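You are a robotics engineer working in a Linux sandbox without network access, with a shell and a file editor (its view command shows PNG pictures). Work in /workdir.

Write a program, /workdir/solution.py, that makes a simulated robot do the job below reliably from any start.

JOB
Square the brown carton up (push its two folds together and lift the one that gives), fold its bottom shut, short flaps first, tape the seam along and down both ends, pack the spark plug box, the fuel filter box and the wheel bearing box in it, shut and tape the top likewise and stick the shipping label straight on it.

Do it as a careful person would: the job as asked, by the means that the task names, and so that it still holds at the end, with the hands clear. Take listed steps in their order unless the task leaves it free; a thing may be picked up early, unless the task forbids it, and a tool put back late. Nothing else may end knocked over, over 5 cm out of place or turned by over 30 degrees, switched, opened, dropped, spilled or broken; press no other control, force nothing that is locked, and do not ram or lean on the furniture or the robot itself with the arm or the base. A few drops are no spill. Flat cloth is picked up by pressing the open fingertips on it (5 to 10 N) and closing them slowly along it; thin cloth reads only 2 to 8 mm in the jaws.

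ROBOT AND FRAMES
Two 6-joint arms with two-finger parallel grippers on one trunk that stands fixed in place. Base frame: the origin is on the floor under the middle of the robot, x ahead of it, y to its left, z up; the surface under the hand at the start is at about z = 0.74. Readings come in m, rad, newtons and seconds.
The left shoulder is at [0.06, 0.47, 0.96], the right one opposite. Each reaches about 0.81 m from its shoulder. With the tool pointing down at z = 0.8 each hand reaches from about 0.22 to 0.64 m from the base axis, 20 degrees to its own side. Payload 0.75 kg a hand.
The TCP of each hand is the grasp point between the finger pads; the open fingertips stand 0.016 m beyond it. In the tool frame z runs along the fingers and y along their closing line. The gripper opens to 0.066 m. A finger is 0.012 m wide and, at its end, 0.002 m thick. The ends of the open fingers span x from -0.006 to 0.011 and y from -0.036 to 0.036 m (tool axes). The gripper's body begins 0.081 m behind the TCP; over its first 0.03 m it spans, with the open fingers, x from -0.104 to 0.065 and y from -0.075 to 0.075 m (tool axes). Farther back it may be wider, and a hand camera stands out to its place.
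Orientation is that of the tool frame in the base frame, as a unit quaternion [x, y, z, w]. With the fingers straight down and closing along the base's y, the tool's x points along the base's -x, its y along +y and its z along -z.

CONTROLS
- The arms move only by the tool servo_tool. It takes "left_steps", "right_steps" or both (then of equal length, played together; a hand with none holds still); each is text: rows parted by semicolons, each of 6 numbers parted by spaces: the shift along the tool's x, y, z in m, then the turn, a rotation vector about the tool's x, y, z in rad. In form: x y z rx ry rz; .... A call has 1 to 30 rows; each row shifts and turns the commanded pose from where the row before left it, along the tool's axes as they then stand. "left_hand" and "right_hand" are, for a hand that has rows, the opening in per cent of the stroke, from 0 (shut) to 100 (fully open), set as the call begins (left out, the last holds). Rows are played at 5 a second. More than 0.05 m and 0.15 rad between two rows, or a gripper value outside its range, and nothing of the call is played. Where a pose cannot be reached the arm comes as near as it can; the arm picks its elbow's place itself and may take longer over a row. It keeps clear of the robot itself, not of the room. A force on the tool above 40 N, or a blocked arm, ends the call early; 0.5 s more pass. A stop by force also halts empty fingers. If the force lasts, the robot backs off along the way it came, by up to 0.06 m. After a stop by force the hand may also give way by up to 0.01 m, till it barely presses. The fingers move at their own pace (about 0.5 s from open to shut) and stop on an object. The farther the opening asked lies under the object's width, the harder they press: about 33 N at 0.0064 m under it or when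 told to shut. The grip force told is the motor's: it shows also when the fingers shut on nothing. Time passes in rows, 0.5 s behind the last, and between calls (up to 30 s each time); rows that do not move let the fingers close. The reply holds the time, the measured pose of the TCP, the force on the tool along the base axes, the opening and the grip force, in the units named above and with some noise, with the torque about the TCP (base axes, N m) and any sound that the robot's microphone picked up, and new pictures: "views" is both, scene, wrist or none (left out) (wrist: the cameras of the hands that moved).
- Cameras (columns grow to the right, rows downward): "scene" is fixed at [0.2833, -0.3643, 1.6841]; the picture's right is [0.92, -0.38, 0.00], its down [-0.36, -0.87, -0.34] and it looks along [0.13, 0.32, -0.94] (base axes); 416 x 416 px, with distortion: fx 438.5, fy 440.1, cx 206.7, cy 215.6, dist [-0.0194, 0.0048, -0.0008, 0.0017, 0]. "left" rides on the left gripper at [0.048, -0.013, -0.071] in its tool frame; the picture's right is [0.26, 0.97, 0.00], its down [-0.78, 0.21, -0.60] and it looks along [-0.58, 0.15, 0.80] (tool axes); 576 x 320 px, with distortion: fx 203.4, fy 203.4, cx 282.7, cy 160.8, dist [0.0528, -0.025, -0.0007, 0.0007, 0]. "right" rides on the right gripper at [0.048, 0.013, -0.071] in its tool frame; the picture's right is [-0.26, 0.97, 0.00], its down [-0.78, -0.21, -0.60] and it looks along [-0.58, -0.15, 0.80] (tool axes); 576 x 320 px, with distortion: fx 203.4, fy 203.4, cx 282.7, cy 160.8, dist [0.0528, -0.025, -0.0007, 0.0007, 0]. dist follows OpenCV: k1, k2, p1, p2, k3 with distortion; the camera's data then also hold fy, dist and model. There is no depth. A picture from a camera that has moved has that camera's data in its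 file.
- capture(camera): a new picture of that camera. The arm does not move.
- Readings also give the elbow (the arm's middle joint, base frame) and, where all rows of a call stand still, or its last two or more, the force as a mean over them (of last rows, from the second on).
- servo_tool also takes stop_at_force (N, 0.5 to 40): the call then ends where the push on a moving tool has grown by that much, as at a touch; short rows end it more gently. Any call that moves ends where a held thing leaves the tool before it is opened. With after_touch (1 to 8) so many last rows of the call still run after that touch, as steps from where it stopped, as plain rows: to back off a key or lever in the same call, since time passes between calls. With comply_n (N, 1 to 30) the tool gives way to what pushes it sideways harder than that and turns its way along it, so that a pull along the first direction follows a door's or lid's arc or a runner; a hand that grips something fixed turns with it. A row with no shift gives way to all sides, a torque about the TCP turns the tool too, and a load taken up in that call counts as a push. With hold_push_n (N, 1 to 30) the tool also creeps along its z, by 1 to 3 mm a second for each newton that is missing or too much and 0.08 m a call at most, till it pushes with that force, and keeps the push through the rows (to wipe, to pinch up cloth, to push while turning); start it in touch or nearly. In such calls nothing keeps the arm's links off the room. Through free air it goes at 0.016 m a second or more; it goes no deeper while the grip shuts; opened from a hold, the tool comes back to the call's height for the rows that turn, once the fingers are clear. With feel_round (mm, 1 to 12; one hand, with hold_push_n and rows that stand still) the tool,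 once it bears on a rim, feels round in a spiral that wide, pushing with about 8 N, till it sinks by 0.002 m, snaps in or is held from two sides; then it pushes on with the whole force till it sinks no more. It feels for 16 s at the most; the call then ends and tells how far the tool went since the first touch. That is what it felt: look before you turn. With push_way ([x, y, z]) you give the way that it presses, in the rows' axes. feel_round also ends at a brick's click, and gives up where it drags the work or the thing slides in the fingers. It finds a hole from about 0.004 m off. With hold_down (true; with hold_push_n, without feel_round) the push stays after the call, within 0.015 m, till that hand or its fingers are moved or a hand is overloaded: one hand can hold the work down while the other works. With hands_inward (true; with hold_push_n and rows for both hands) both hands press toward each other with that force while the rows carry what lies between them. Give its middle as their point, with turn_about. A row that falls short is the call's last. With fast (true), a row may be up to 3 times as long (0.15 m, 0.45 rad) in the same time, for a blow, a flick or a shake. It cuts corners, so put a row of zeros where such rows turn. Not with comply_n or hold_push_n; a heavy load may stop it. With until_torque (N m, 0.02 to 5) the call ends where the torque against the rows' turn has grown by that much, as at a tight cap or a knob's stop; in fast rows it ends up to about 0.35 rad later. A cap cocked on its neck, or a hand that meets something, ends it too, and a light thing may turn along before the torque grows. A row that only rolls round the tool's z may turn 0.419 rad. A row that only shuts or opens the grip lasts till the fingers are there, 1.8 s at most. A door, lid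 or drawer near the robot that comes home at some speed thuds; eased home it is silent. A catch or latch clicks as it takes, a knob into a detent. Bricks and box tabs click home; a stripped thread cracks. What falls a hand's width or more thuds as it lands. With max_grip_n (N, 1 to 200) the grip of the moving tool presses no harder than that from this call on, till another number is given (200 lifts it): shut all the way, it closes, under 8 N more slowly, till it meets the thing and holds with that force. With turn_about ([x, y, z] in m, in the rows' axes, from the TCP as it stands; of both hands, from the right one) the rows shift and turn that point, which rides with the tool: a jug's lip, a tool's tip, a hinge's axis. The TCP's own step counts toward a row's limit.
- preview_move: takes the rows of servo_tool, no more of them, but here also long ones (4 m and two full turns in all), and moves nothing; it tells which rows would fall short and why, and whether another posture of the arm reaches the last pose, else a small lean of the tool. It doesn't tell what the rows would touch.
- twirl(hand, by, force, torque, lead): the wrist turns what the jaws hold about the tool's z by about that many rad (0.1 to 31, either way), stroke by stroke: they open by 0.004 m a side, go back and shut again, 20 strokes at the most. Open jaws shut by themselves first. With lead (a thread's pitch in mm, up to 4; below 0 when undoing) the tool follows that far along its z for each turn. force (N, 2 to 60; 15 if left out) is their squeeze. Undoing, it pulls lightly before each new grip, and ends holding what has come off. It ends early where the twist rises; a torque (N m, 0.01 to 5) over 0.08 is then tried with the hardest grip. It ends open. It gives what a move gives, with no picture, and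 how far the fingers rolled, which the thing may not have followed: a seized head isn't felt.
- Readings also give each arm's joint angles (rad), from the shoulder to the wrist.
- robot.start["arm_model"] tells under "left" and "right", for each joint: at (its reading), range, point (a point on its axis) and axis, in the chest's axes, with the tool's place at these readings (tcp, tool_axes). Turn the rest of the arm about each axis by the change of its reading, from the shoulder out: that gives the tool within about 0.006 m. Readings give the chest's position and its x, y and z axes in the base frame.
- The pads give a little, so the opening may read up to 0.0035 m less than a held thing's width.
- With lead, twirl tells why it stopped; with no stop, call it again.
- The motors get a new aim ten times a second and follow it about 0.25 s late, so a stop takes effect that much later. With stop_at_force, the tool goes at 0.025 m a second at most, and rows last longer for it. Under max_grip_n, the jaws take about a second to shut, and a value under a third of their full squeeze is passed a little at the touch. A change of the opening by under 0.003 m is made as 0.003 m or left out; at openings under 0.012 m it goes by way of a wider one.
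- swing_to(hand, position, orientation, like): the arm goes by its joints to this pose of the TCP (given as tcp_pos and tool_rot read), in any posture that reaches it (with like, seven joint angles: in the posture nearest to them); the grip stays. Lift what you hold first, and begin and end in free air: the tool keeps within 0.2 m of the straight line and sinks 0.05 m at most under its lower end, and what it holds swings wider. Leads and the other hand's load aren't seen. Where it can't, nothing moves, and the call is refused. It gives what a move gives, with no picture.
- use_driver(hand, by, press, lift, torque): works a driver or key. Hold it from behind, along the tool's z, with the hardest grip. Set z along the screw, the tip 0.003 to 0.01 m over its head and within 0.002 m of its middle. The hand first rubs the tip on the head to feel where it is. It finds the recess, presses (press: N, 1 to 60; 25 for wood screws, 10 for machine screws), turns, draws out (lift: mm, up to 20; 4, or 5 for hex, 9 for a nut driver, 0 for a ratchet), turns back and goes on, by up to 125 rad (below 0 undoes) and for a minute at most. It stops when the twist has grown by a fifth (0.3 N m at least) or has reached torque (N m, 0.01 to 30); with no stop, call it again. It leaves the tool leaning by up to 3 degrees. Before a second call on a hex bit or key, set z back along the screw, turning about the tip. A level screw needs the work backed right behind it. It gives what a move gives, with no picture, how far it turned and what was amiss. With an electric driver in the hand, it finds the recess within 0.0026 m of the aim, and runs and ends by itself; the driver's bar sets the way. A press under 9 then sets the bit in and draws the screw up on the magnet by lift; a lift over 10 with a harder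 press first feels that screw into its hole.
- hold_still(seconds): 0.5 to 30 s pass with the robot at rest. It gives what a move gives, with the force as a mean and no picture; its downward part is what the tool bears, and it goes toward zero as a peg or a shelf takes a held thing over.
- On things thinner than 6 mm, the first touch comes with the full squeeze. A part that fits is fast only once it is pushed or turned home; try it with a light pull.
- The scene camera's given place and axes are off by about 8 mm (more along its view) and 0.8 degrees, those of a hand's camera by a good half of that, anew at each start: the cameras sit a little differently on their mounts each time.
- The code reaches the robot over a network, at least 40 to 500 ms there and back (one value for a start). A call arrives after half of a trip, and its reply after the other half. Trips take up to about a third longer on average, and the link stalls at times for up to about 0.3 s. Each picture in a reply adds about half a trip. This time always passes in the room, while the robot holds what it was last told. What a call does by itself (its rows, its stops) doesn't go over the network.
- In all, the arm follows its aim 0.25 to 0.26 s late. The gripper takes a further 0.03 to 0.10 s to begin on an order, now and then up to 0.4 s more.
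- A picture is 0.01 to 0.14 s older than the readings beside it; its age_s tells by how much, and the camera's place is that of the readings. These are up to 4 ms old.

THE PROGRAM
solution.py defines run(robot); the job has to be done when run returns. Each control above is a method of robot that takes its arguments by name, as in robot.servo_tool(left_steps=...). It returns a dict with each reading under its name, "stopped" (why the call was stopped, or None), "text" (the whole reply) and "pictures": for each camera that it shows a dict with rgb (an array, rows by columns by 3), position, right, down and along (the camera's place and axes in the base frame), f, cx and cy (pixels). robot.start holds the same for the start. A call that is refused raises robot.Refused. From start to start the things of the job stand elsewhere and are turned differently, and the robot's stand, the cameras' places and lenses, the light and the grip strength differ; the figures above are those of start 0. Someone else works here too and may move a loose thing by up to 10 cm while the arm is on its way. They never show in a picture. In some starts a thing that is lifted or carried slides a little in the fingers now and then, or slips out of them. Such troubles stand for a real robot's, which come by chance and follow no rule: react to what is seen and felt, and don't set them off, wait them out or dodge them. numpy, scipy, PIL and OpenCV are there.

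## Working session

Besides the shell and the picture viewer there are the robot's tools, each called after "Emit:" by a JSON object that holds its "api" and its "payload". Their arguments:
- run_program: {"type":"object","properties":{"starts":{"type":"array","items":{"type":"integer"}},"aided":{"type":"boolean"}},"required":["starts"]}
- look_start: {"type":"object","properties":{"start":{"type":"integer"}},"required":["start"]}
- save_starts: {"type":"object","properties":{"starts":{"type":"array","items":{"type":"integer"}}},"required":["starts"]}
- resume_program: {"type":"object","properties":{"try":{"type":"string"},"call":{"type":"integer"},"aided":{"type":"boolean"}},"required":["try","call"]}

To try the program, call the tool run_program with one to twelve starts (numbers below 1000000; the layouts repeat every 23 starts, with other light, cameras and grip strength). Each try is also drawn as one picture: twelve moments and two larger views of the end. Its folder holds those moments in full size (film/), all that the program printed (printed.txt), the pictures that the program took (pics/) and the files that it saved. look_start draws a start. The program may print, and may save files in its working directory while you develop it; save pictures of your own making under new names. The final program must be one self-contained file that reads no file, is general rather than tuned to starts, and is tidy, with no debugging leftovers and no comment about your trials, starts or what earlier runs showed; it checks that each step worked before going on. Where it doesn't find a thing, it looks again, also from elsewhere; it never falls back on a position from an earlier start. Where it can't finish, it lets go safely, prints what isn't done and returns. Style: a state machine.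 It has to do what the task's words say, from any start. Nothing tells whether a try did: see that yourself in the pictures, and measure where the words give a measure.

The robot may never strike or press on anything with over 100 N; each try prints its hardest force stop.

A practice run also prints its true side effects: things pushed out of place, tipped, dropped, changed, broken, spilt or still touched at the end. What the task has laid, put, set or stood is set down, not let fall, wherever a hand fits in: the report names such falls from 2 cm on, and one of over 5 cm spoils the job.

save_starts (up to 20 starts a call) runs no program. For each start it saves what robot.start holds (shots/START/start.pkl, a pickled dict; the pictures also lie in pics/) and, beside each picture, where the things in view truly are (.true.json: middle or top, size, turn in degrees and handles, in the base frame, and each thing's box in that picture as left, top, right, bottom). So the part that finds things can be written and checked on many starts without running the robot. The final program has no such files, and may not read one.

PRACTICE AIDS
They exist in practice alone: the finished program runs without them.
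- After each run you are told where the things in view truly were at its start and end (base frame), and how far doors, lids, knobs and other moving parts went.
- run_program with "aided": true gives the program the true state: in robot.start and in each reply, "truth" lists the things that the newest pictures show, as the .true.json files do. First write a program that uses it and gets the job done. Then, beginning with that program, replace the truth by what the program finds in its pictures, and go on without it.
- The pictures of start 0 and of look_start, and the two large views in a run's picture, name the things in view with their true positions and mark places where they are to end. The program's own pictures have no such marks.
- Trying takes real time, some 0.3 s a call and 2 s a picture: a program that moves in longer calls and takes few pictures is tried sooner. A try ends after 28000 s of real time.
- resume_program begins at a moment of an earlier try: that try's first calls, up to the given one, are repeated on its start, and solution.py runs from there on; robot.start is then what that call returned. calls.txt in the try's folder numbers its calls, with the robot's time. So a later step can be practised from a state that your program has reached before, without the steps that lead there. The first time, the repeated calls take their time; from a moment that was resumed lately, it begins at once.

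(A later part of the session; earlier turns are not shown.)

```bash
cd /workdir; wc -l src/*; cat src/p5_cell.py
```

```text
   527 src/p1_core.py
   230 src/p2_survey.py
   196 src/p3_sight.py
    94 src/p4_things.py
   216 src/p5_cell.py
   158 src/p6_grips.py
   319 src/p7_carton.py
   411 src/p8_job.py
    87 src/p9_machine.py
  2238 total


# ---------------------------------------------------------------- free moves and looks

SWEEP = vec(3, 3, 3, 1, 1, 1)                     # how much each joint moves the hand
EYES_FAR = ((-0.10, 0.26, 0.22), (0.06, 0.27, 0.22), (-0.2, 0.14, 0.25))
EYES_NEAR = ((-0.07, -0.03, 0.17), (0.03, -0.08, 0.18), (-0.12, 0.06, 0.24))


class Cell(Body):
    """The robot with a model of what stands round it. It plans free moves and keeps track of things."""

    MARGINS = (0.02, 0.014, 0.008, 0.002)         # room to be left on a free way: as much as can be had

    def __init__(self, robot):
        super().__init__(robot)
        self.both = (self.left, self.right)
        self.table = block("table", flat(0.7, 0, 0, TABLE - 0.1), (0.9, 1.6, 0.1))
        self.things = [self.table, block("stand", flat(0, 0, 0, TABLE), (0.34, 1.4, 0.095))]
        self.things += [block("shoulder", Pose(arm.shoulder - (0.03, 0, 0.13)), (0.17, 0.17, 0.2)) for arm in self.both]

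    def obstacles(self, *spared):
        return [solid for thing in self.things if thing not in spared and not thing.hold for solid in thing.solids]

    @staticmethod
    def clearance(arm, postures, solids, width=None):
        """Distance between the arm and the nearest solid, in each posture."""
        bulks = [arm.bulk(q, width) for q in postures]
        points, radii = np.array([bulk[0] for bulk in bulks]), bulks[0][1]
        least = np.full(len(points), 0.1)
        for solid in solids:
            near = (solid.distance(points[:, ::7]) - radii[::7]).min(1) < least + 0.06
            if near.any():
                least[near] = np.minimum(least[near], (solid.distance(points[near]) - radii).min(1))
        return least

    def leeway(self, arm, poses, wrist, solids, width, angle=0.1):
        """Least distance between the arm and the solids in the poses; -1 if a joint comes within the angle of its stop."""
        if min(arm.room(pose, wrist) for pose in poses) < angle:
            return -1.0
        return self.clearance(arm, [arm.ik(pose, wrist) for pose in poses], solids, width).min()

    def slides(self, thing, places, worth):
        """Those of the places that a thing can be slid to without meeting another, the worthiest first."""
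        now, solids = thing.pose, self.obstacles(thing, self.table)

        def gaps(place):
            return np.array([solid.distance(place @ thing.cloud).min() for solid in solids])

        allowed = np.minimum(gaps(now) - 0.001, 0.005)
        for place in sorted(places, key=worth, reverse=True):
            if all((gaps(now.toward(place, t)) > allowed).all() for t in (0.25, 0.5, 0.75, 1)):
                yield place

    def apart(self, postures):
        """Distance between the two arms in each row; postures maps the arms that move to as many rows."""
        count = len(next(iter(postures.values())))
        gaps = []
        for pair in zip(*(postures.get(arm, [arm.goal] * count) for arm in self.both)):
            (a, ra), (b, rb) = (arm.bulk(q) for arm, q in zip(self.both, pair))
            gaps.append((cdist(a, b) - ra[:, None] - rb).min() if a[:, 1].min() - b[:, 1].max() < 0.1 else 0.1)
        return np.array(gaps)

    def route(self, arm, goal, alone):
        """Postures that lead the arm to the goal through free air, or None. Alone, it also avoids the other arm."""
        solids = self.obstacles()

        def free(postures):
            gaps = self.clearance(arm, postures, solids)
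            return np.minimum(gaps, self.apart({arm: postures}) - 0.015) if alone else gaps

        def ways_out(q):
            pose, wrist = arm.fk(q), 1 if q[4] > 0 else -1
            home = unit((arm.shoulder - pose.p) * (1, 1, 0))
            poses = [pose.back(0.07)] + [pose.shifted(up * Z + out * home) for up, out in
                                         ((0.07, 0), (0.02, 0.06), (0.05, 0.07), (0.13, 0.03), (0.12, 0.12), (0.2, 0.08))]
            return [[]] + [[arm.ik(p, wrist)] for p in poses if arm.room(p, wrist) > 0.03]

        ends, checked = np.array([arm.goal, goal]), {}
        tightness = free(ends) - 0.002

        def gap(a, b):
            """The least room between two postures; near an end of the way, as little as there is at that end will do."""
            key = a.tobytes() + b.tobytes()
            if key not in checked:
                postures = np.linspace(a, b, 2 + int(max(abs(b - a).max() / 0.15, abs(b - a)[:3].max() / 0.04)))
                gaps, enough = free(postures), tightness + 0.01 * cdist(postures * SWEEP, ends * SWEEP, "chebyshev")
                checked[key] = gaps[gaps < enough.min(1)].min(initial=1)
            return checked[key]

        middles = ([], [REST], [np.r_[REST[:3], goal[3:]]], [np.r_[REST[:3], arm.goal[3:]], np.r_[REST[:3], goal[3:]]])
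        routes = [[arm.goal, *a, *m, *b, goal] for a in ways_out(arm.goal) for m in middles for b in ways_out(goal)]
        routes.sort(key=lambda stops: (abs(np.diff(stops, axis=0)) * SWEEP).max(1).sum() + 0.1 * len(stops))
        for margin, stops in itertools.product(self.MARGINS, routes):
            if all(gap(a, b) >= margin for a, b in zip(stops, stops[1:])):
                return stops[1:]
        return None

    def travel(self, goals, **options):
        """Brings arms to postures through free air, together where they keep clear of each other."""
        routes = {arm: self.route(arm, q, len(goals) == 1) for arm, q in goals.items()}
        if None in routes.values():
            raise Trouble("no free way was found for an arm")
        if len(goals) > 1:
            gaps = self.apart(self.paced(routes))
            if gaps.min() < min(0.035, gaps[0] - 0.003, gaps[-1] - 0.003):
                self.travel({self.left: REST})
                for arm in (self.right, self.left):
                    self.travel({arm: goals[arm]}, **{k: v for k, v in options.items() if k.startswith(arm.name)})
                return
        self.sweep(routes, **options)
        for arm, q in goals.items():
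            if abs(arm.q - q).max() > 0.2:
                self.swing(arm, q)

    @staticmethod
    def take(arm, thing, hold):
        arm.held, thing.hold = thing, hold

    @staticmethod
    def leave(arm, place):
        arm.held.pose, arm.held.hold = place, None
        arm.held, arm.load, arm.probe = None, Arm.load, Arm.probe

    def anchor(self, *arms):
        """Takes out the small errors that many rows leave in the commanded pose."""
        for arm in arms:
            arm.drift = np.zeros(6)
            with suppress(Refusal):
                self.swing(arm, arm.goal)

    def vantage(self, arm, eye, target, other):
        """The nearest free posture that puts the hand's camera at the eye and the target above its fingers, or None.

        If the other arm is about to move, other maps it to its goal.
        """
        postures = []
        for roll, wrist in itertools.product(np.arange(0, 360, 20) * DEG, (1, -1)):
            pose = Pose(eye, aim(target - eye, vec(1, 0.01, 0.02)) @ rz(roll) @ rx(-0.25)) @ arm.seat.inv()
            if arm.room(pose, wrist) > 0.15:
                postures.append(arm.ik(pose, wrist))
        postures.sort(key=lambda q: abs(q - arm.goal).max())
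        solids = self.obstacles()
        return next((q for q in postures if self.clearance(arm, [q], solids)[0] > 0.035
                     and self.apart({a: [goal] for a, goal in {**other, arm: q}.items()})[0] > 0.045), None)

    def views(self, *arms):
        """Pictures from the scene camera and from these hands."""
        return [self.look(camera) for camera in ["scene"] + [arm.name for arm in arms]]

    def look_at(self, target, offsets):
        """Pictures of a place; offsets maps arms to where their cameras are to stand from it."""
        goals = {}
        for arm, offset in offsets.items():
            q = self.vantage(arm, target + offset, target, goals)
            if q is not None:
                goals[arm] = q
        if goals:
            self.travel(goals)
        return self.views(*goals)

    def fit(self, thing, views):
        """Fits a thing to the views and tells whether they show it there. If not, it stays as it was thought to be."""
        before = thing.pose, thing.shape
        share, count = refine(thing, views, self.obstacles(thing, self.table), thing.spread, Pose(thing.pose.p))
        if share > 0.45 and share * count > 11:
            return True
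        thing.pose, thing.shape = before
        return False

    def gauge(self, arm, spread, blur=12.0):
        """Looks how the thing in a hand sits between the fingers."""
        thing = arm.held
        thing.pose = arm.pose @ thing.hold
        refine(thing, [self.look(arm.name)], [], spread, arm.pose.back(-0.01), blur)
        thing.hold = arm.pose.inv() @ thing.pose

    def spot(self, thing, views, reach, swing):
        """Searches the views for a thing, round the place where it was thought to be."""
        before = thing.pose
        seek(thing, views, reach, swing)
        if self.fit(thing, views):
            return True
        thing.pose = before
        return False

    def find(self, thing, arms, reach=0.13, swing=0.7):
        """Looks at a thing, from one side after the other until it is found. Returns the views that show it."""
        eyes = EYES_FAR if thing.step > 0.006 else EYES_NEAR
        for x, y, z in eyes:
            views = self.look_at(thing.middle, {arm: (x, y * arm.side, z) for arm in arms})
            if len(views) == 1 and (x, y, z) != eyes[-1]:
                continue
            if self.fit(thing, views) or self.spot(thing, views, reach, swing):
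                return views
        raise Trouble(f"the {thing.name} was not found")

    def approach(self, thing, poses, wrist, watch=(), **options):
        """Brings hands to poses that hang on where a thing is, and follows it if it has been moved meanwhile.

        The cameras of the hands that watch are used as well.
        """
        stayed = False
        for _ in range(4):
            goals = {arm: arm.posture(pose, wrist) for arm, pose in poses().items()}
            self.travel(goals, **options)
            self.anchor(*goals)
            self.settle(*goals)
            before = thing.pose
            sure = self.fit(thing, self.views(*goals, *watch)) or stayed
            if not sure:
                self.find(thing, watch or list(goals))
            stayed = np.less(before.gap(thing.pose), (0.008, 0.08)).all()
            if sure and stayed:
                return
        raise Trouble(f"the {thing.name} is not where it was seen")
```

```bash
cd /workdir; cat src/p8_job.py src/p9_machine.py
```

```text
# ---------------------------------------------------------------- taping

GUN_VIA = gun_over(flat(0.52, 0.34, 20 * DEG), 0, 0.92, -35)   # where the gun hangs between its board and the carton
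WALL, TOP = END + SHEET + ROLLER, LID + ROLLER                 # the roller's middle on an end and on top
SEAM = np.r_[-END - vec(0.034, 0.024, 0.013), np.linspace(-0.1, 0.1, 11), END + vec(0.013, 0.024, 0.034)]     # end to end
GUN_PLAY = (0.008, 0.001, 0.0005, 0.01, 0.1)                   # how far the gun may shift and turn between the fingers
LEGS = {"bottom": (0.006, -49), "top": (0.014, -44)}           # the roller's lowest place on the ends, and its lean there
EYES_ENDS = ((0.26, 0.1, 0.17), (0.23, 0.17, 0.2))


class Taper(Folder):
    """The states that use the tape gun. The right hand holds the long flaps down meanwhile."""

    gun = gun_place = gun_hold = handle_width = None
    gun_dropped = False
    pried = 0.0                                   # how far a push on the roller has turned the handle between the fingers

    def fetch_gun(self):
        """Takes the gun by its handle and rolls it up on the rim of its roll, where the fingers can bear it."""
        gun, left = self.gun, self.left
        self.find(gun, [left], swing=math.pi)
        self.approach(gun, lambda: {left: grasping(gun.pose).back(0.07)}, -1, left_hand=70)
        self.move({left: grasping(gun.pose)}, speed=0.05)
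        self.settle(left)
        self.grip(left, 0)
        self.pause(0.5)
        if not 0.016 < left.width < 0.028:
            raise Trouble("the handle of the tape gun is not in the fingers")
        place = gun.pose
        self.gun_place = self.gun_place if self.gun_dropped else place
        self.take(left, gun, left.pose.inv() @ place)
        self.gauge(left, (0.004, 0.002, 0.004, 0.03, 0.002, 0.01))
        gun.hold = (about(0.01 * Z, ry(-4.5 * DEG)) @ GUN_GRIP.inv()).shifted(gun.hold @ GUN_GRIP.p)
        self.move({left: [rolled(place, angle, -0.003 * cos(angle)) @ GUN_GRIP for angle in range(15, 86, 10)]},
                  speed=0.06, spin=0.4, push={left: 1.5 * Z})
        left.load, left.probe = (GUN_MASS, gun.hold @ GUN_CENTRE), gun.hold.p
        self.move({left: rolled(place, 85, 0.1) @ gun.hold.inv()}, speed=0.06, push={left: 0 * Z})
        return "tape"

    def roll(self, *stations, speed=0.035, pry=0):
        """Leads the roller through stations: place along the seam, height, lean, and push forward and upward.

        If the push pries the fingers one way (1) or the other (-1), their opening tells by how much.
        """
        left, hold = self.left, self.gun_hold @ about(GUN_GRIP.p, rz(self.pried))
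        self.follow([left], lambda _, *station: taping(hold, self.carton.pose, *station), stations, speed=speed, spin=0.35)
        self.expect([left], 0.016, "the roller has left its way")
        if pry:
            self.pried = pry * np.interp(left.width - self.handle_width, (0, 0.002, 0.004), (0, 9, 12)) * DEG

    def hold_down(self, pose):
        """Shifts the right hand's hold on the carton's top, while the roller keeps the carton down."""
        right = self.right
        self.press({right: 0 * Z}, 3)
        self.move({right: [right.target.back(0.03).shifted(0.01 * Z), pose.back(0.03).shifted(0.005 * Z)]})
        self.move({right: pose}, speed=0.04)
        self.press({right: -20 * Z})

    def take_aim(self):
        """Brings the gun to the carton and looks where its roller is: the scene camera shows best how it points."""
        gun, left, K = self.gun, self.left, self.carton.pose
        way = (GUN_VIA, gun_over(flat(0.36, 0.2, 25 * DEG), 0, K.p[2] + 0.14, -35), gun_over(K, -0.14, 0.12, -42))
        self.move({left: [pose @ gun.hold.inv() for pose in way]})
        self.gauge(left, GUN_PLAY, 20.0)
        refine(gun, [self.look("scene")], [], (0.002, 0.002, 0.004, 0, 0.06), left.pose)
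        self.gun_hold, self.handle_width, self.pried = left.pose.inv() @ gun.pose, left.width, 0.0
        left.probe = gun.hold.p

    def tape(self):
        """Lays one strip up the near end, along the seam and down the far end, and cuts it.

        On the ends the handle leans far over, so that the push on the roller hardly pries the fingers open.
        """
        K, (low, lean) = self.carton.pose, LEGS[self.end]
        self.take_aim()
        self.roll((-WALL - 0.009, 0.035, lean), speed=0.06)
        self.settle(self.left)
        self.heard = []
        self.roll((-WALL, low, lean), speed=0.02)
        for tries, push in enumerate((4.5, 5.5, 6.5, 8)):
            start = low + 0.006 * tries
            self.roll(*[(-WALL, start, lean - 3 * tries, push)] * 3, pry=1)
            if "rip" in self.heard:
                break
        else:
            raise Trouble("the tape did not stick to the near end")
        for z in np.linspace(start, 0.045, 4)[1:]:
            self.roll((-WALL, z, np.interp(z, (low, 0.045), (lean, lean - 9)), push, 1), speed=0.02, pry=1)
        self.roll((-WALL, 0.052, lean - 8, 2, 1), speed=0.02, pry=1)
        self.heard = []
        self.roll((-WALL, 0.062, -48, 2, 1), (-0.123, 0.073, -34, 0.5, 1), speed=0.025, pry=1)
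        self.roll((-0.106, 0.072, -12, 1.5, 0), speed=0.025)
        self.pried = 0.0
        self.roll((-0.104, TOP, -8, 1.5, -1), (-0.102, TOP, -8, 1.5, -5), (-0.099, TOP, -8, 1.5, -10), speed=0.01)
        self.roll((-0.085, TOP, -8, 1, -10))
        if "snap" in self.heard:
            print("The tape tore at the edge; beginning a new strip.")
            self.roll((-0.085, TOP, -8), (-0.1, 0.13, -20))
            return "tape"
        self.hold_down(holding_side(K))
        self.roll((0, TOP, -8, 1, -10), (0.06, TOP, 0, 1, -9), (0.1, TOP, 20, 1, -7))
        self.hold_down(straddling(K @ Pose(-0.06 * X)))
        self.roll((0.104, TOP, 20, 1, -6), (0.127, 0.065, 25, 1, 0), (0.138, 0.054, 35, 0, -1), (0.138, 0.043, 60, 0, -1),
                  (0.133, 0.039, 89, 0, -0.5), (WALL, 0.04, 89), (WALL, 0.04, 89, -4), speed=0.02, pry=-1)
        for z in (0.038, 0.026, low):
            self.roll(*[(WALL, z, 89, -6, -1)] * 2, speed=0.02, pry=-1)
        self.heard = []
        for lean in range(48, 17, -6):
            self.roll((WALL, 0.018, lean, -2.5, 0))
            if self.heard[-1:] == ["snap"]:
                break
        self.roll((WALL + 0.025, 0.02, lean + 5))
        self.roll((0.17, 0.09, 35), speed=0.1)
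        return "return_gun"

    def return_gun(self):
        """Lays the gun down where it lay, and takes the right hand off the carton."""
        gun, left, right = self.gun, self.left, self.right
        self.move({left: GUN_VIA @ gun.hold.inv()})
        self.gauge(left, GUN_PLAY, 20.0)
        tool = gun.hold.inv()
        self.move({left: [rolled(self.gun_place, 85, lift) @ tool for lift in (0.1, 0.015)]})
        self.settle(left)
        self.move({left: rolled(self.gun_place, 85) @ tool}, speed=0.03)
        left.load = (0.4 * GUN_MASS, left.load[1])
        poses = [rolled(self.gun_place, angle) @ tool for angle in (75, 60, 45, 30, 22, 18, 15, 12, 10)]
        self.move({left: [pose for pose in poses if left.room(pose) > 0.01]}, speed=0.06, spin=0.4)
        self.leave(left, self.gun_place)
        self.grip(left, 0.046)
        self.move({left: grasping(self.gun_place).back(0.07)}, speed=0.06)
        self.press({right: 0 * Z})
        self.move({right: right.target.back(0.04).shifted(0.03 * Z)})
        return "check_seam"

    def tape_in(self, view):
        """At each point of SEAM, whether the view shows tape (1), bare card (-1) or neither (0)."""
        K, x = self.carton.pose, np.clip(SEAM, -END - SHEET, END + SHEET)
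        across = np.r_[np.linspace(-0.012, 0.012, 10), np.linspace(0.044, 0.062, 5), np.linspace(-0.062, -0.044, 5)]
        points = np.stack([K @ np.column_stack([x, 0 * x + y, LID - abs(SEAM - x)]) for y in across], 1)
        normals = np.where((SEAM == x)[:, None], Z, np.outer(np.sign(x), K.R[:, 0]))
        sights = view.pose.p - points[:, 0]
        uv = view.project(points).reshape(len(SEAM), -1, 2)
        tints = pick(view.tints, uv).reshape(len(SEAM), 4, 5, 3).mean(2)      # two patches on the seam, two beside it
        plain = view.shows(uv).reshape(len(SEAM), 4, 5).all(2) & (tints[..., 2] > 0.12)
        card = (tints * plain[..., None])[:, 2:].sum(1) / np.maximum(plain[:, 2:].sum(1), 1)[:, None]
        brighter, redder, _ = (tints[:, :2] - card[:, None]).T
        clear = plain[:, :2].all(1) & plain[:, 2:].any(1) & ((sights * normals).sum(1) > 0.3 * np.linalg.norm(sights, axis=1))
        return clear * np.sign((redder + 0.2 * np.maximum(brighter, 0)).min(0) - 0.045)

    def check_seam(self):
        """Looks from both ends whether the tape lies along the seam and down the walls. Its sheen may hide it in one view."""
        carton, seen = self.carton, [0 * SEAM]
        carton.taped = True
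        for x, y, z in EYES_ENDS:
            views = self.look_at(carton.pose.p, {arm: carton.pose.R @ (arm.side * x, arm.side * y, z) for arm in self.both})
            if not self.fit(carton, views):
                views = self.find(carton, self.both)
            seen += map(self.tape_in, views[1:])
            taped = np.max(seen, 0) > 0
            if taped.all():
                break
        if (np.min(seen, 0)[~taped] < 0).any() or taped.mean() < 0.8:
            raise Trouble("the tape does not cover the seam and both ends")
        self.undone.remove(f"shut and tape its {self.end}")
        return "lay_down" if self.end == "bottom" else "fetch_label"


# ---------------------------------------------------------------- packing and labelling

FLOOR = -0.0448
# Size and colours of each box; its place in the carton; the lean of the fingers, and how far along the box they grip.
SPARES = {"spark plug box": ((0.088, 0.026, 0.026), (RED, WHITE, UNCLEAR), (0.031, 0.015), 14, -0.012),
          "fuel filter box": ((0.07, 0.036, 0.034), (GREEN, WHITE, UNCLEAR, MAT), (0.0205, -0.026), 14, -0.005),
          "wheel bearing box": ((0.048, 0.048, 0.024), (BLUE, WHITE, UNCLEAR), (-0.047, 0), 0, 0.009)}
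LABEL_Y = -0.035
FEEDER = Pose((0.026, 0, -0.0755))                                             # its foot, from the label that it offers
DROOP = Pose(R=ry(33 * DEG)) @ Pose(0.04 * X)                                  # the label as it hangs from the fingertips
PEELING = ((-0.052, 0.008), (-0.08, 0.025), (-0.13, 0.06), (-0.16, 0.1))       # along and above the feeder
LAYING = ((-0.024, 0.054), (-0.033, 0.04), (-0.039, 0.025), (-0.042, 0.01))    # along and above the carton's top


class Job(Taper):
    """The states that find everything, pack the boxes and stick the label on."""

    label = feeder = None
    along = 0.0                                   # how far from its middle the fingers hold a box
    nip = 0.0                                     # how far they are turned from the label's length

    def take_stock(self):
        """Calibrates the arms and cameras, and finds everything on the table."""
        (blank, gun_board, spares), views, _ = survey(self)
        self.carton, self.gun, self.label = make_flat_carton(flat(*blank.place, TABLE)), make_gun(), make_label()
        self.boxes = [make_box(name, *spare[:2]) for name, spare in SPARES.items()]
        leaflet = make_leaflet()
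        boards = [block("board", flat(*slab.place, TABLE), (*slab.size, 0.006)) for slab in (gun_board, spares)]
        self.spares_board = boards[1]
        self.things += [*boards, self.carton, block("tub", flat(0.7, -0.62, 0, TABLE), (0.5, 0.4, 0.11))]
        wanted = [(leaflet, (0.68, 0), 0.12, 0.1), (self.gun, gun_board.place, 0.2, math.pi)]
        wanted += [(thing, spares.place, 0.2, math.pi / 2) for thing in (self.label, *self.boxes)]
        for thing, near, reach, swing in wanted:
            thing.pose.p[:2] = near[:2]
            showing = [view for view in views if view.shows(view.project(thing.pose.p + 0.03 * Z))[0]]
            if not self.spot(thing, showing, reach, swing):
                self.find(thing, [self.left if near[1] > 0 else self.right], reach, swing)
            self.things.append(thing)
        label = self.label
        if (label.pose.p[:2] - spares.place[:2]) @ label.pose.R[:2, 0] < 0:
            label.pose = label.pose @ Pose(R=rz(math.pi))
        self.feeder = make_feeder(label.pose @ FEEDER)
        self.things.append(self.feeder)
        return "make_room"

    def best_pinch(self, box, place):
        """How a box that lies at the place is best picked up: the room that the hand has, its pose, and where it grips."""
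        (length, width, height), _, _, lean, usual = SPARES[box.name]
        right, solids, pinches = self.right, self.obstacles(box, self.table), {}
        for heading, along in itertools.product(range(0, 360, 90 if length == width else 180), (usual, 0.012 - length / 2)):
            pose = pinching(place, height, heading, lean, along)
            gap = self.leeway(right, [pose.shifted(up * Z) for up in (0, 0.03, 0.07)], 1, solids, width + 0.016)
            ease = 0.004 * min(right.room(pose, 1), 0.4) - 0.001 * abs(right.ik(pose, 1)[5]) if gap > 0 else -0.004
            pinches[gap, pose, along] = min(gap, 0.012) + ease - 0.005 * (along != usual)
        return max(pinches, key=pinches.get)

    def holds(self, box):
        return abs(self.right.width - SPARES[box.name][0][1]) < 0.006

    def fetch_box(self):
        """Picks the next box up by its top."""
        box, right = self.boxes[0], self.right
        (_, width, height), _, _, lean, _ = SPARES[box.name]

        def pinch():
            gap, pose, self.along = self.best_pinch(box, box.pose)
            if gap < -0.002:
                raise Trouble(f"there is no room for the fingers beside the {box.name}")
            return pose

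        if self.attempt:
            for other in self.boxes[1:]:
                with suppress(Trouble):
                    self.find(other, [right], swing=math.pi / 2)
        self.find(box, [right], swing=math.pi / 2)
        if self.best_pinch(box, box.pose)[0] < 0:
            return "free_box"
        self.approach(box, lambda: {right: pinch().shifted(0.045 * Z)}, 1, right_hand=100 * (width + 0.016) / STROKE)
        self.move({right: pinch()}, speed=0.05)
        self.settle(right)
        self.grip(right, 0, 12)
        self.pause(0.7)
        if not self.holds(box):
            raise Trouble(f"the {box.name} is not in the fingers")
        self.take(right, box, pinching(Pose(), height, 0, lean, self.along).inv())
        self.move({right: right.target.shifted(0.04 * Z)}, speed=0.05)
        return "pack"

    def best_pull(self, box):
        """A place with room for the fingers that a box can be drawn to; the tool's poses, the wrist's way and the opening."""
        right, half, board, pulls = self.right, box.fixed[0].half, self.spares_board.solids[0], {}
        for side, way in itertools.product(range(4), np.arange(0.025, 0.11, 0.015)):
            edge = box.pose @ Pose(R=rz(side * math.pi / 2)) @ Pose((half[side % 2], 0, half[2]))
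            place = box.pose.shifted(-way * edge.R[:, 0])
            gap = self.best_pinch(box, place)[0]
            if gap > 0.002:
                overhang = np.clip(board.distance(place @ box.cloud[box.cloud[:, 2] < 0]).max() / 4, 0, 0.008)
                pulls[place] = min(gap, 0.012) - overhang - 0.03 * way, edge, way, min(0.035, 2 * half[1 - side % 2] - 0.014)
        solids, places = self.obstacles(box), list(self.slides(box, pulls, lambda place: pulls[place][0]))
        for least, veer, place, tilt, wrist in itertools.product((0.002, -0.006), (0, 20, -20), places, (52, 44, 60, 36), (-1, 1)):
            _, edge, way, width = pulls[place]
            poses, width = hooking(edge, way, veer, tilt), 0.004 if veer else width
            if self.leeway(right, poses, wrist, solids, width) > least and self.leeway(right, poses[:1], wrist, solids, width) > 0.006:
                return place, poses, wrist, width
        raise Trouble(f"the {box.name} lies where the fingers cannot get at it")

    def free_box(self):
        """Hooks the fingers over a box that lies too close to something, and draws it out into the open."""
        box, right = self.boxes[0], self.right
        self.find(box, [right])
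        goal, (before, near, over, hooked, drawn, away), wrist, width = self.best_pull(box)
        self.travel({right: right.posture(before, wrist)}, right_hand=100 * width / STROKE)
        self.anchor(right)
        self.move({right: near}, speed=0.05)
        self.settle(right)
        self.move({right: [over, hooked]}, speed=0.02)
        self.press({right: -5 * Z})
        self.move({right: drawn}, speed=0.02, push={right: 2.5 * unit(drawn.p - hooked.p) - 5 * Z})
        self.press({right: 0 * Z})
        self.move({right: away}, speed=0.05)
        box.pose = goal
        return "fetch_box"

    def pack(self):
        """Sets the box in the fingers down on the carton's floor."""
        box, right, carton = self.boxes[0], self.right, self.carton
        (_, _, height), _, (x, y), lean, _ = SPARES[box.name]
        pinch = pinching(Pose(), height, 0, lean, self.along)

        def over():
            return carton.pose @ Pose((x / 2 - 0.02, y / 2 - 0.01, 0.11 + height / 2)) @ pinch

        self.approach(carton, lambda: {right: over()}, 1, watch=[self.left])
        self.gauge(right, (0.006, 0.001, 0.004, 0.02, 0.15, 0.02))
        spot = carton.pose @ Pose((x, y, FLOOR + height / 2 + 0.002))
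        lowest = (spot @ pinch @ box.hold @ box.cloud)[:, 2].min()
        down = (spot @ pinch).shifted((spot.p[2] - height / 2 - lowest) * Z)
        self.move({right: [down.shifted(up * Z) for up in (0.09, 0.02)]}, speed=0.07)
        self.settle(right)
        self.move({right: down}, speed=0.03)
        if not self.holds(box):
            raise Lost(f"the {box.name} has left the fingers")
        self.leave(right, spot)
        self.grip(right, right.width + 0.009, 12)
        self.move({right: [down.shifted(0.09 * Z), over()]}, speed=0.08)
        self.undone.remove(f"pack the {self.boxes.pop(0).name}")
        if not self.fit(carton, self.views(*self.both)):
            self.find(carton, self.both)
        return "place"

    def best_nip(self):
        """The turn of the fingers that leaves the hand room both at the feeder and over the carton."""
        right, solids = self.right, self.obstacles(self.label, self.feeder, self.carton)

        def worth(yaw):
            poses = [nipping(self.label.pose, yaw, *station) for station in PEELING]
            poses += [nipping(self.carton.pose, yaw, x, LID + z, LABEL_Y) for x, z in LAYING]
            gap, room = self.leeway(right, poses, -1, solids, 0.03, 0.05), min(right.room(pose, -1) for pose in poses)
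            return min(gap, 0.02) + 0.05 * min(room, 0.2) - 0.00005 * abs(yaw)

        return max(range(-70, 71, 10), key=worth)

    def whiteness(self, views, pose):
        """How well the views agree with the label being at the pose: -1 to 1."""
        return votes(self.label.fixed, views, self.label.step, [pose])[0]

    def fetch_label(self):
        """Nips the end of the label that stands out from the feeder, and peels it off."""
        label, right = self.label, self.right
        if self.whiteness(self.find(label, [right])[-1:], label.pose) < 0.4:
            raise Trouble("the label is not on its feeder")
        self.feeder.pose = label.pose @ FEEDER
        yaw = self.nip = self.best_nip()
        self.approach(label, lambda: {right: nipping(label.pose, yaw, -0.085, 0.004)}, -1, right_hand=40, max_grip_n=200)
        self.move({right: [nipping(label.pose, yaw, x, 0) for x in (-0.07, -0.043 - 0.004 * abs(sin(yaw)))]}, speed=0.04)
        self.settle(right, within=0.001)
        self.grip(right, 0)
        self.pause(0.7)
        self.move({right: [nipping(label.pose, yaw, *station) for station in PEELING]}, speed=0.03)
        views, hold = self.views(), nipping(Pose(), yaw, 0, 0).inv() @ DROOP
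        if self.whiteness(views, right.pose @ hold) < self.whiteness(views, label.pose):
            raise Trouble("the label is still on its feeder")
        self.things.remove(label)
        self.take(right, label, hold)
        return "stick_label"

    def dab(self, point):
        """Presses the left fingertips on a point of the label, coming from above."""
        left, pose = self.left, resting(point, rz(self.carton.pose.yaw) @ slant(-90, 28))
        self.move({left: pose.shifted(0.014 * Z)}, speed=0.06)
        self.move({left: pose}, speed=0.025)
        self.press({left: -8 * Z})

    def lift_off(self, arm, height):
        self.press({arm: 0 * Z}, 2)
        self.move({arm: arm.target.shifted(height * Z)}, speed=0.06)

    def over_label(self):
        left = self.left
        self.travel({left: left.posture(resting(self.label.pose @ vec(0.02, 0, 0.05), rz(self.carton.pose.yaw) @ slant(-90, 28)), 1)},
                    left_hand=55)
        self.anchor(left)

    def stick_label(self):
        """Lowers the label onto the top, free end first, and lets go of it once the left hand holds it down."""
        carton, label, (left, right) = self.carton, self.label, self.both

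        def laying(x, z, y=0.0):
            return nipping(carton.pose, self.nip, x, LID + z, LABEL_Y + y)

        self.move({right: [laying(-0.09, 0.12, -0.05), laying(-0.024, 0.08)]})
        self.settle(right)
        views = self.find(carton, [left])
        label.pose = expected = right.pose @ label.hold
        if refine(label, views, [], (0.005, 0.005, 0.002, 0.01, 0.15, 0.15), expected @ DROOP.inv() @ Pose(R=DROOP.R), 12.0)[0] > 0.6:
            self.nip -= (expected.inv() @ label.pose).yaw / DEG
            label.hold = right.pose.inv() @ label.pose
        self.move({right: [laying(*station) for station in LAYING]}, speed=0.025)
        self.leave(right, carton.pose @ Pose((0, LABEL_Y, LID + 0.0005)))
        self.over_label()
        self.dab(label.pose @ (0.02 * X))
        self.grip(right, 0.008)
        self.move({right: laying(-0.062, 0.008)}, speed=0.02)
        self.move({right: laying(-0.1, 0.04)}, speed=0.04)
        self.lift_off(left, 0.04)
        return "press_label"

    def press_label(self):
        """Dabs the label down all over, and looks how it sits."""
        carton, label = self.carton, self.label
        self.find(label, self.both, 0.06, 0.4)
        if (abs(carton.pose.inv() @ label.pose.p - LID * Z) > (END - 0.03, SIDE - 0.02, 0.005)).any():
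            raise Trouble("the label does not lie on the carton")
        self.over_label()
        for x, y in ((-0.03, 0), (-0.03, 0.024), (-0.03, -0.024), (0.03, -0.024), (0.03, 0.024)):
            self.dab(label.pose @ vec(x, y, 0))
            self.lift_off(self.left, 0.014)
        self.fit(carton, self.find(label, self.both, 0.06, 0.4))
        seat = carton.pose.inv() @ label.pose
        if abs(wrap(seat.yaw, math.pi)) < 6 * DEG and abs(seat.p[0]) < END - 0.05 and abs(seat.p[1]) < SIDE - 0.03:
            self.undone.remove("stick the label straight on it")
        return "finish"


# ---------------------------------------------------------------- the machine

class Machine(Job):
    """Runs the states, and decides where to go on when one of them fails."""

    VISITS = {"place": 9, "find_carton": 8, "fetch_box": 8}      # how often a state may be entered for the same piece of work ...
    USUAL_VISITS = 4                              # ... and any other
    # Where to go on with empty hands after a failure. All other states begin again by finding the carton.
    FALLBACKS = {"take_stock": "take_stock", "fetch_box": "fetch_box", "free_box": "fetch_box", "pack": "fetch_box",
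                 "return_gun": "check_seam",
                 "fetch_label": "fetch_label", "stick_label": "press_label", "press_label": "press_label", "finish": None}

    def __init__(self, robot):
        super().__init__(robot)
        self.state = "take_stock"
        self.visits = Counter()
        self.undone = ["shut and tape its bottom", *(f"pack the {name}" for name in SPARES),
                       "shut and tape its top", "stick the label straight on it"]

    def work(self):
        while self.state:
            self.step()
        squaring = ["square the carton up"] * (not isinstance(self.carton, Carton))
        print("Not done: " + "; ".join(squaring + self.undone) + "." if self.undone else "The job is done.")

    def step(self):
        piece = self.state, self.end, len(self.boxes)
        self.attempt = self.visits[piece]
        self.visits[piece] += 1
        if self.attempt >= self.VISITS.get(self.state, self.USUAL_VISITS):
            print(f"Giving up after {self.attempt} tries at {self.state}.")
            self.state = "finish"
        try:
            self.state = getattr(self, self.state)()
        except Trouble as trouble:
            print(f"In {self.state}: {trouble}.")
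            self.state = self.recover(trouble)

    def recover(self, trouble):
        """Frees the hands and returns the state to go on with."""
        state, (left, right) = self.state, self.both
        for arm in self.both:
            if arm.held and isinstance(trouble, Lost):
                self.gun_dropped |= arm.held is self.gun
                self.leave(arm, flat(*(arm.pose @ arm.held.hold).p[:2], arm.held.pose.yaw, arm.held.pose.p[2]))
        holds_down = state in ("fetch_gun", "tape", "return_gun") and right.push.any() and right.miss < 0.009
        for arm in [left] if holds_down and (left.held or state == "fetch_gun") else self.both:
            with suppress(Trouble):
                self.back_off(arm)
        if state == "finish":
            return None
        if left.held or right.held:
            return "return_gun" if left.held else "pack" if self.boxes else "stick_label"
        if state == "fetch_gun" and holds_down:
            return state
        if state != "find_carton":
            self.failed = state
        return self.FALLBACKS.get(state, "find_carton")

    def back_off(self, arm):
        """Takes the force off a hand, opens it if it is empty, and draws it back from whatever it touches."""
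        arm.drift = np.zeros(6)
        self.play({arm: [arm.q] * 3}, {arm: 0 * Z})
        if arm.held:
            self.move({arm: arm.target.shifted(0.09 * Z)}, speed=0.05)
            return
        self.grip(arm, min(STROKE, arm.width + 0.012))
        self.move({arm: [arm.target.back(0.025), arm.target.back(0.04).shifted(0.07 * Z)]}, speed=0.05)

    def finish(self):
        """Sets down whatever a hand still holds, and takes both hands away."""
        for arm in self.both:
            with suppress(Trouble):
                if arm.held:
                    drop = (arm.pose @ arm.held.hold @ arm.held.cloud)[:, 2].min() - TABLE
                    self.move({arm: arm.target.shifted(-drop * Z)}, speed=0.025, stop_at_force=20)
            with suppress(Trouble):
                if arm.held or arm.push.any():
                    arm.held, arm.load = None, Arm.load
                    self.back_off(arm)
        self.travel({arm: REST for arm in self.both})


def run(robot):
    Machine(robot).work()
```

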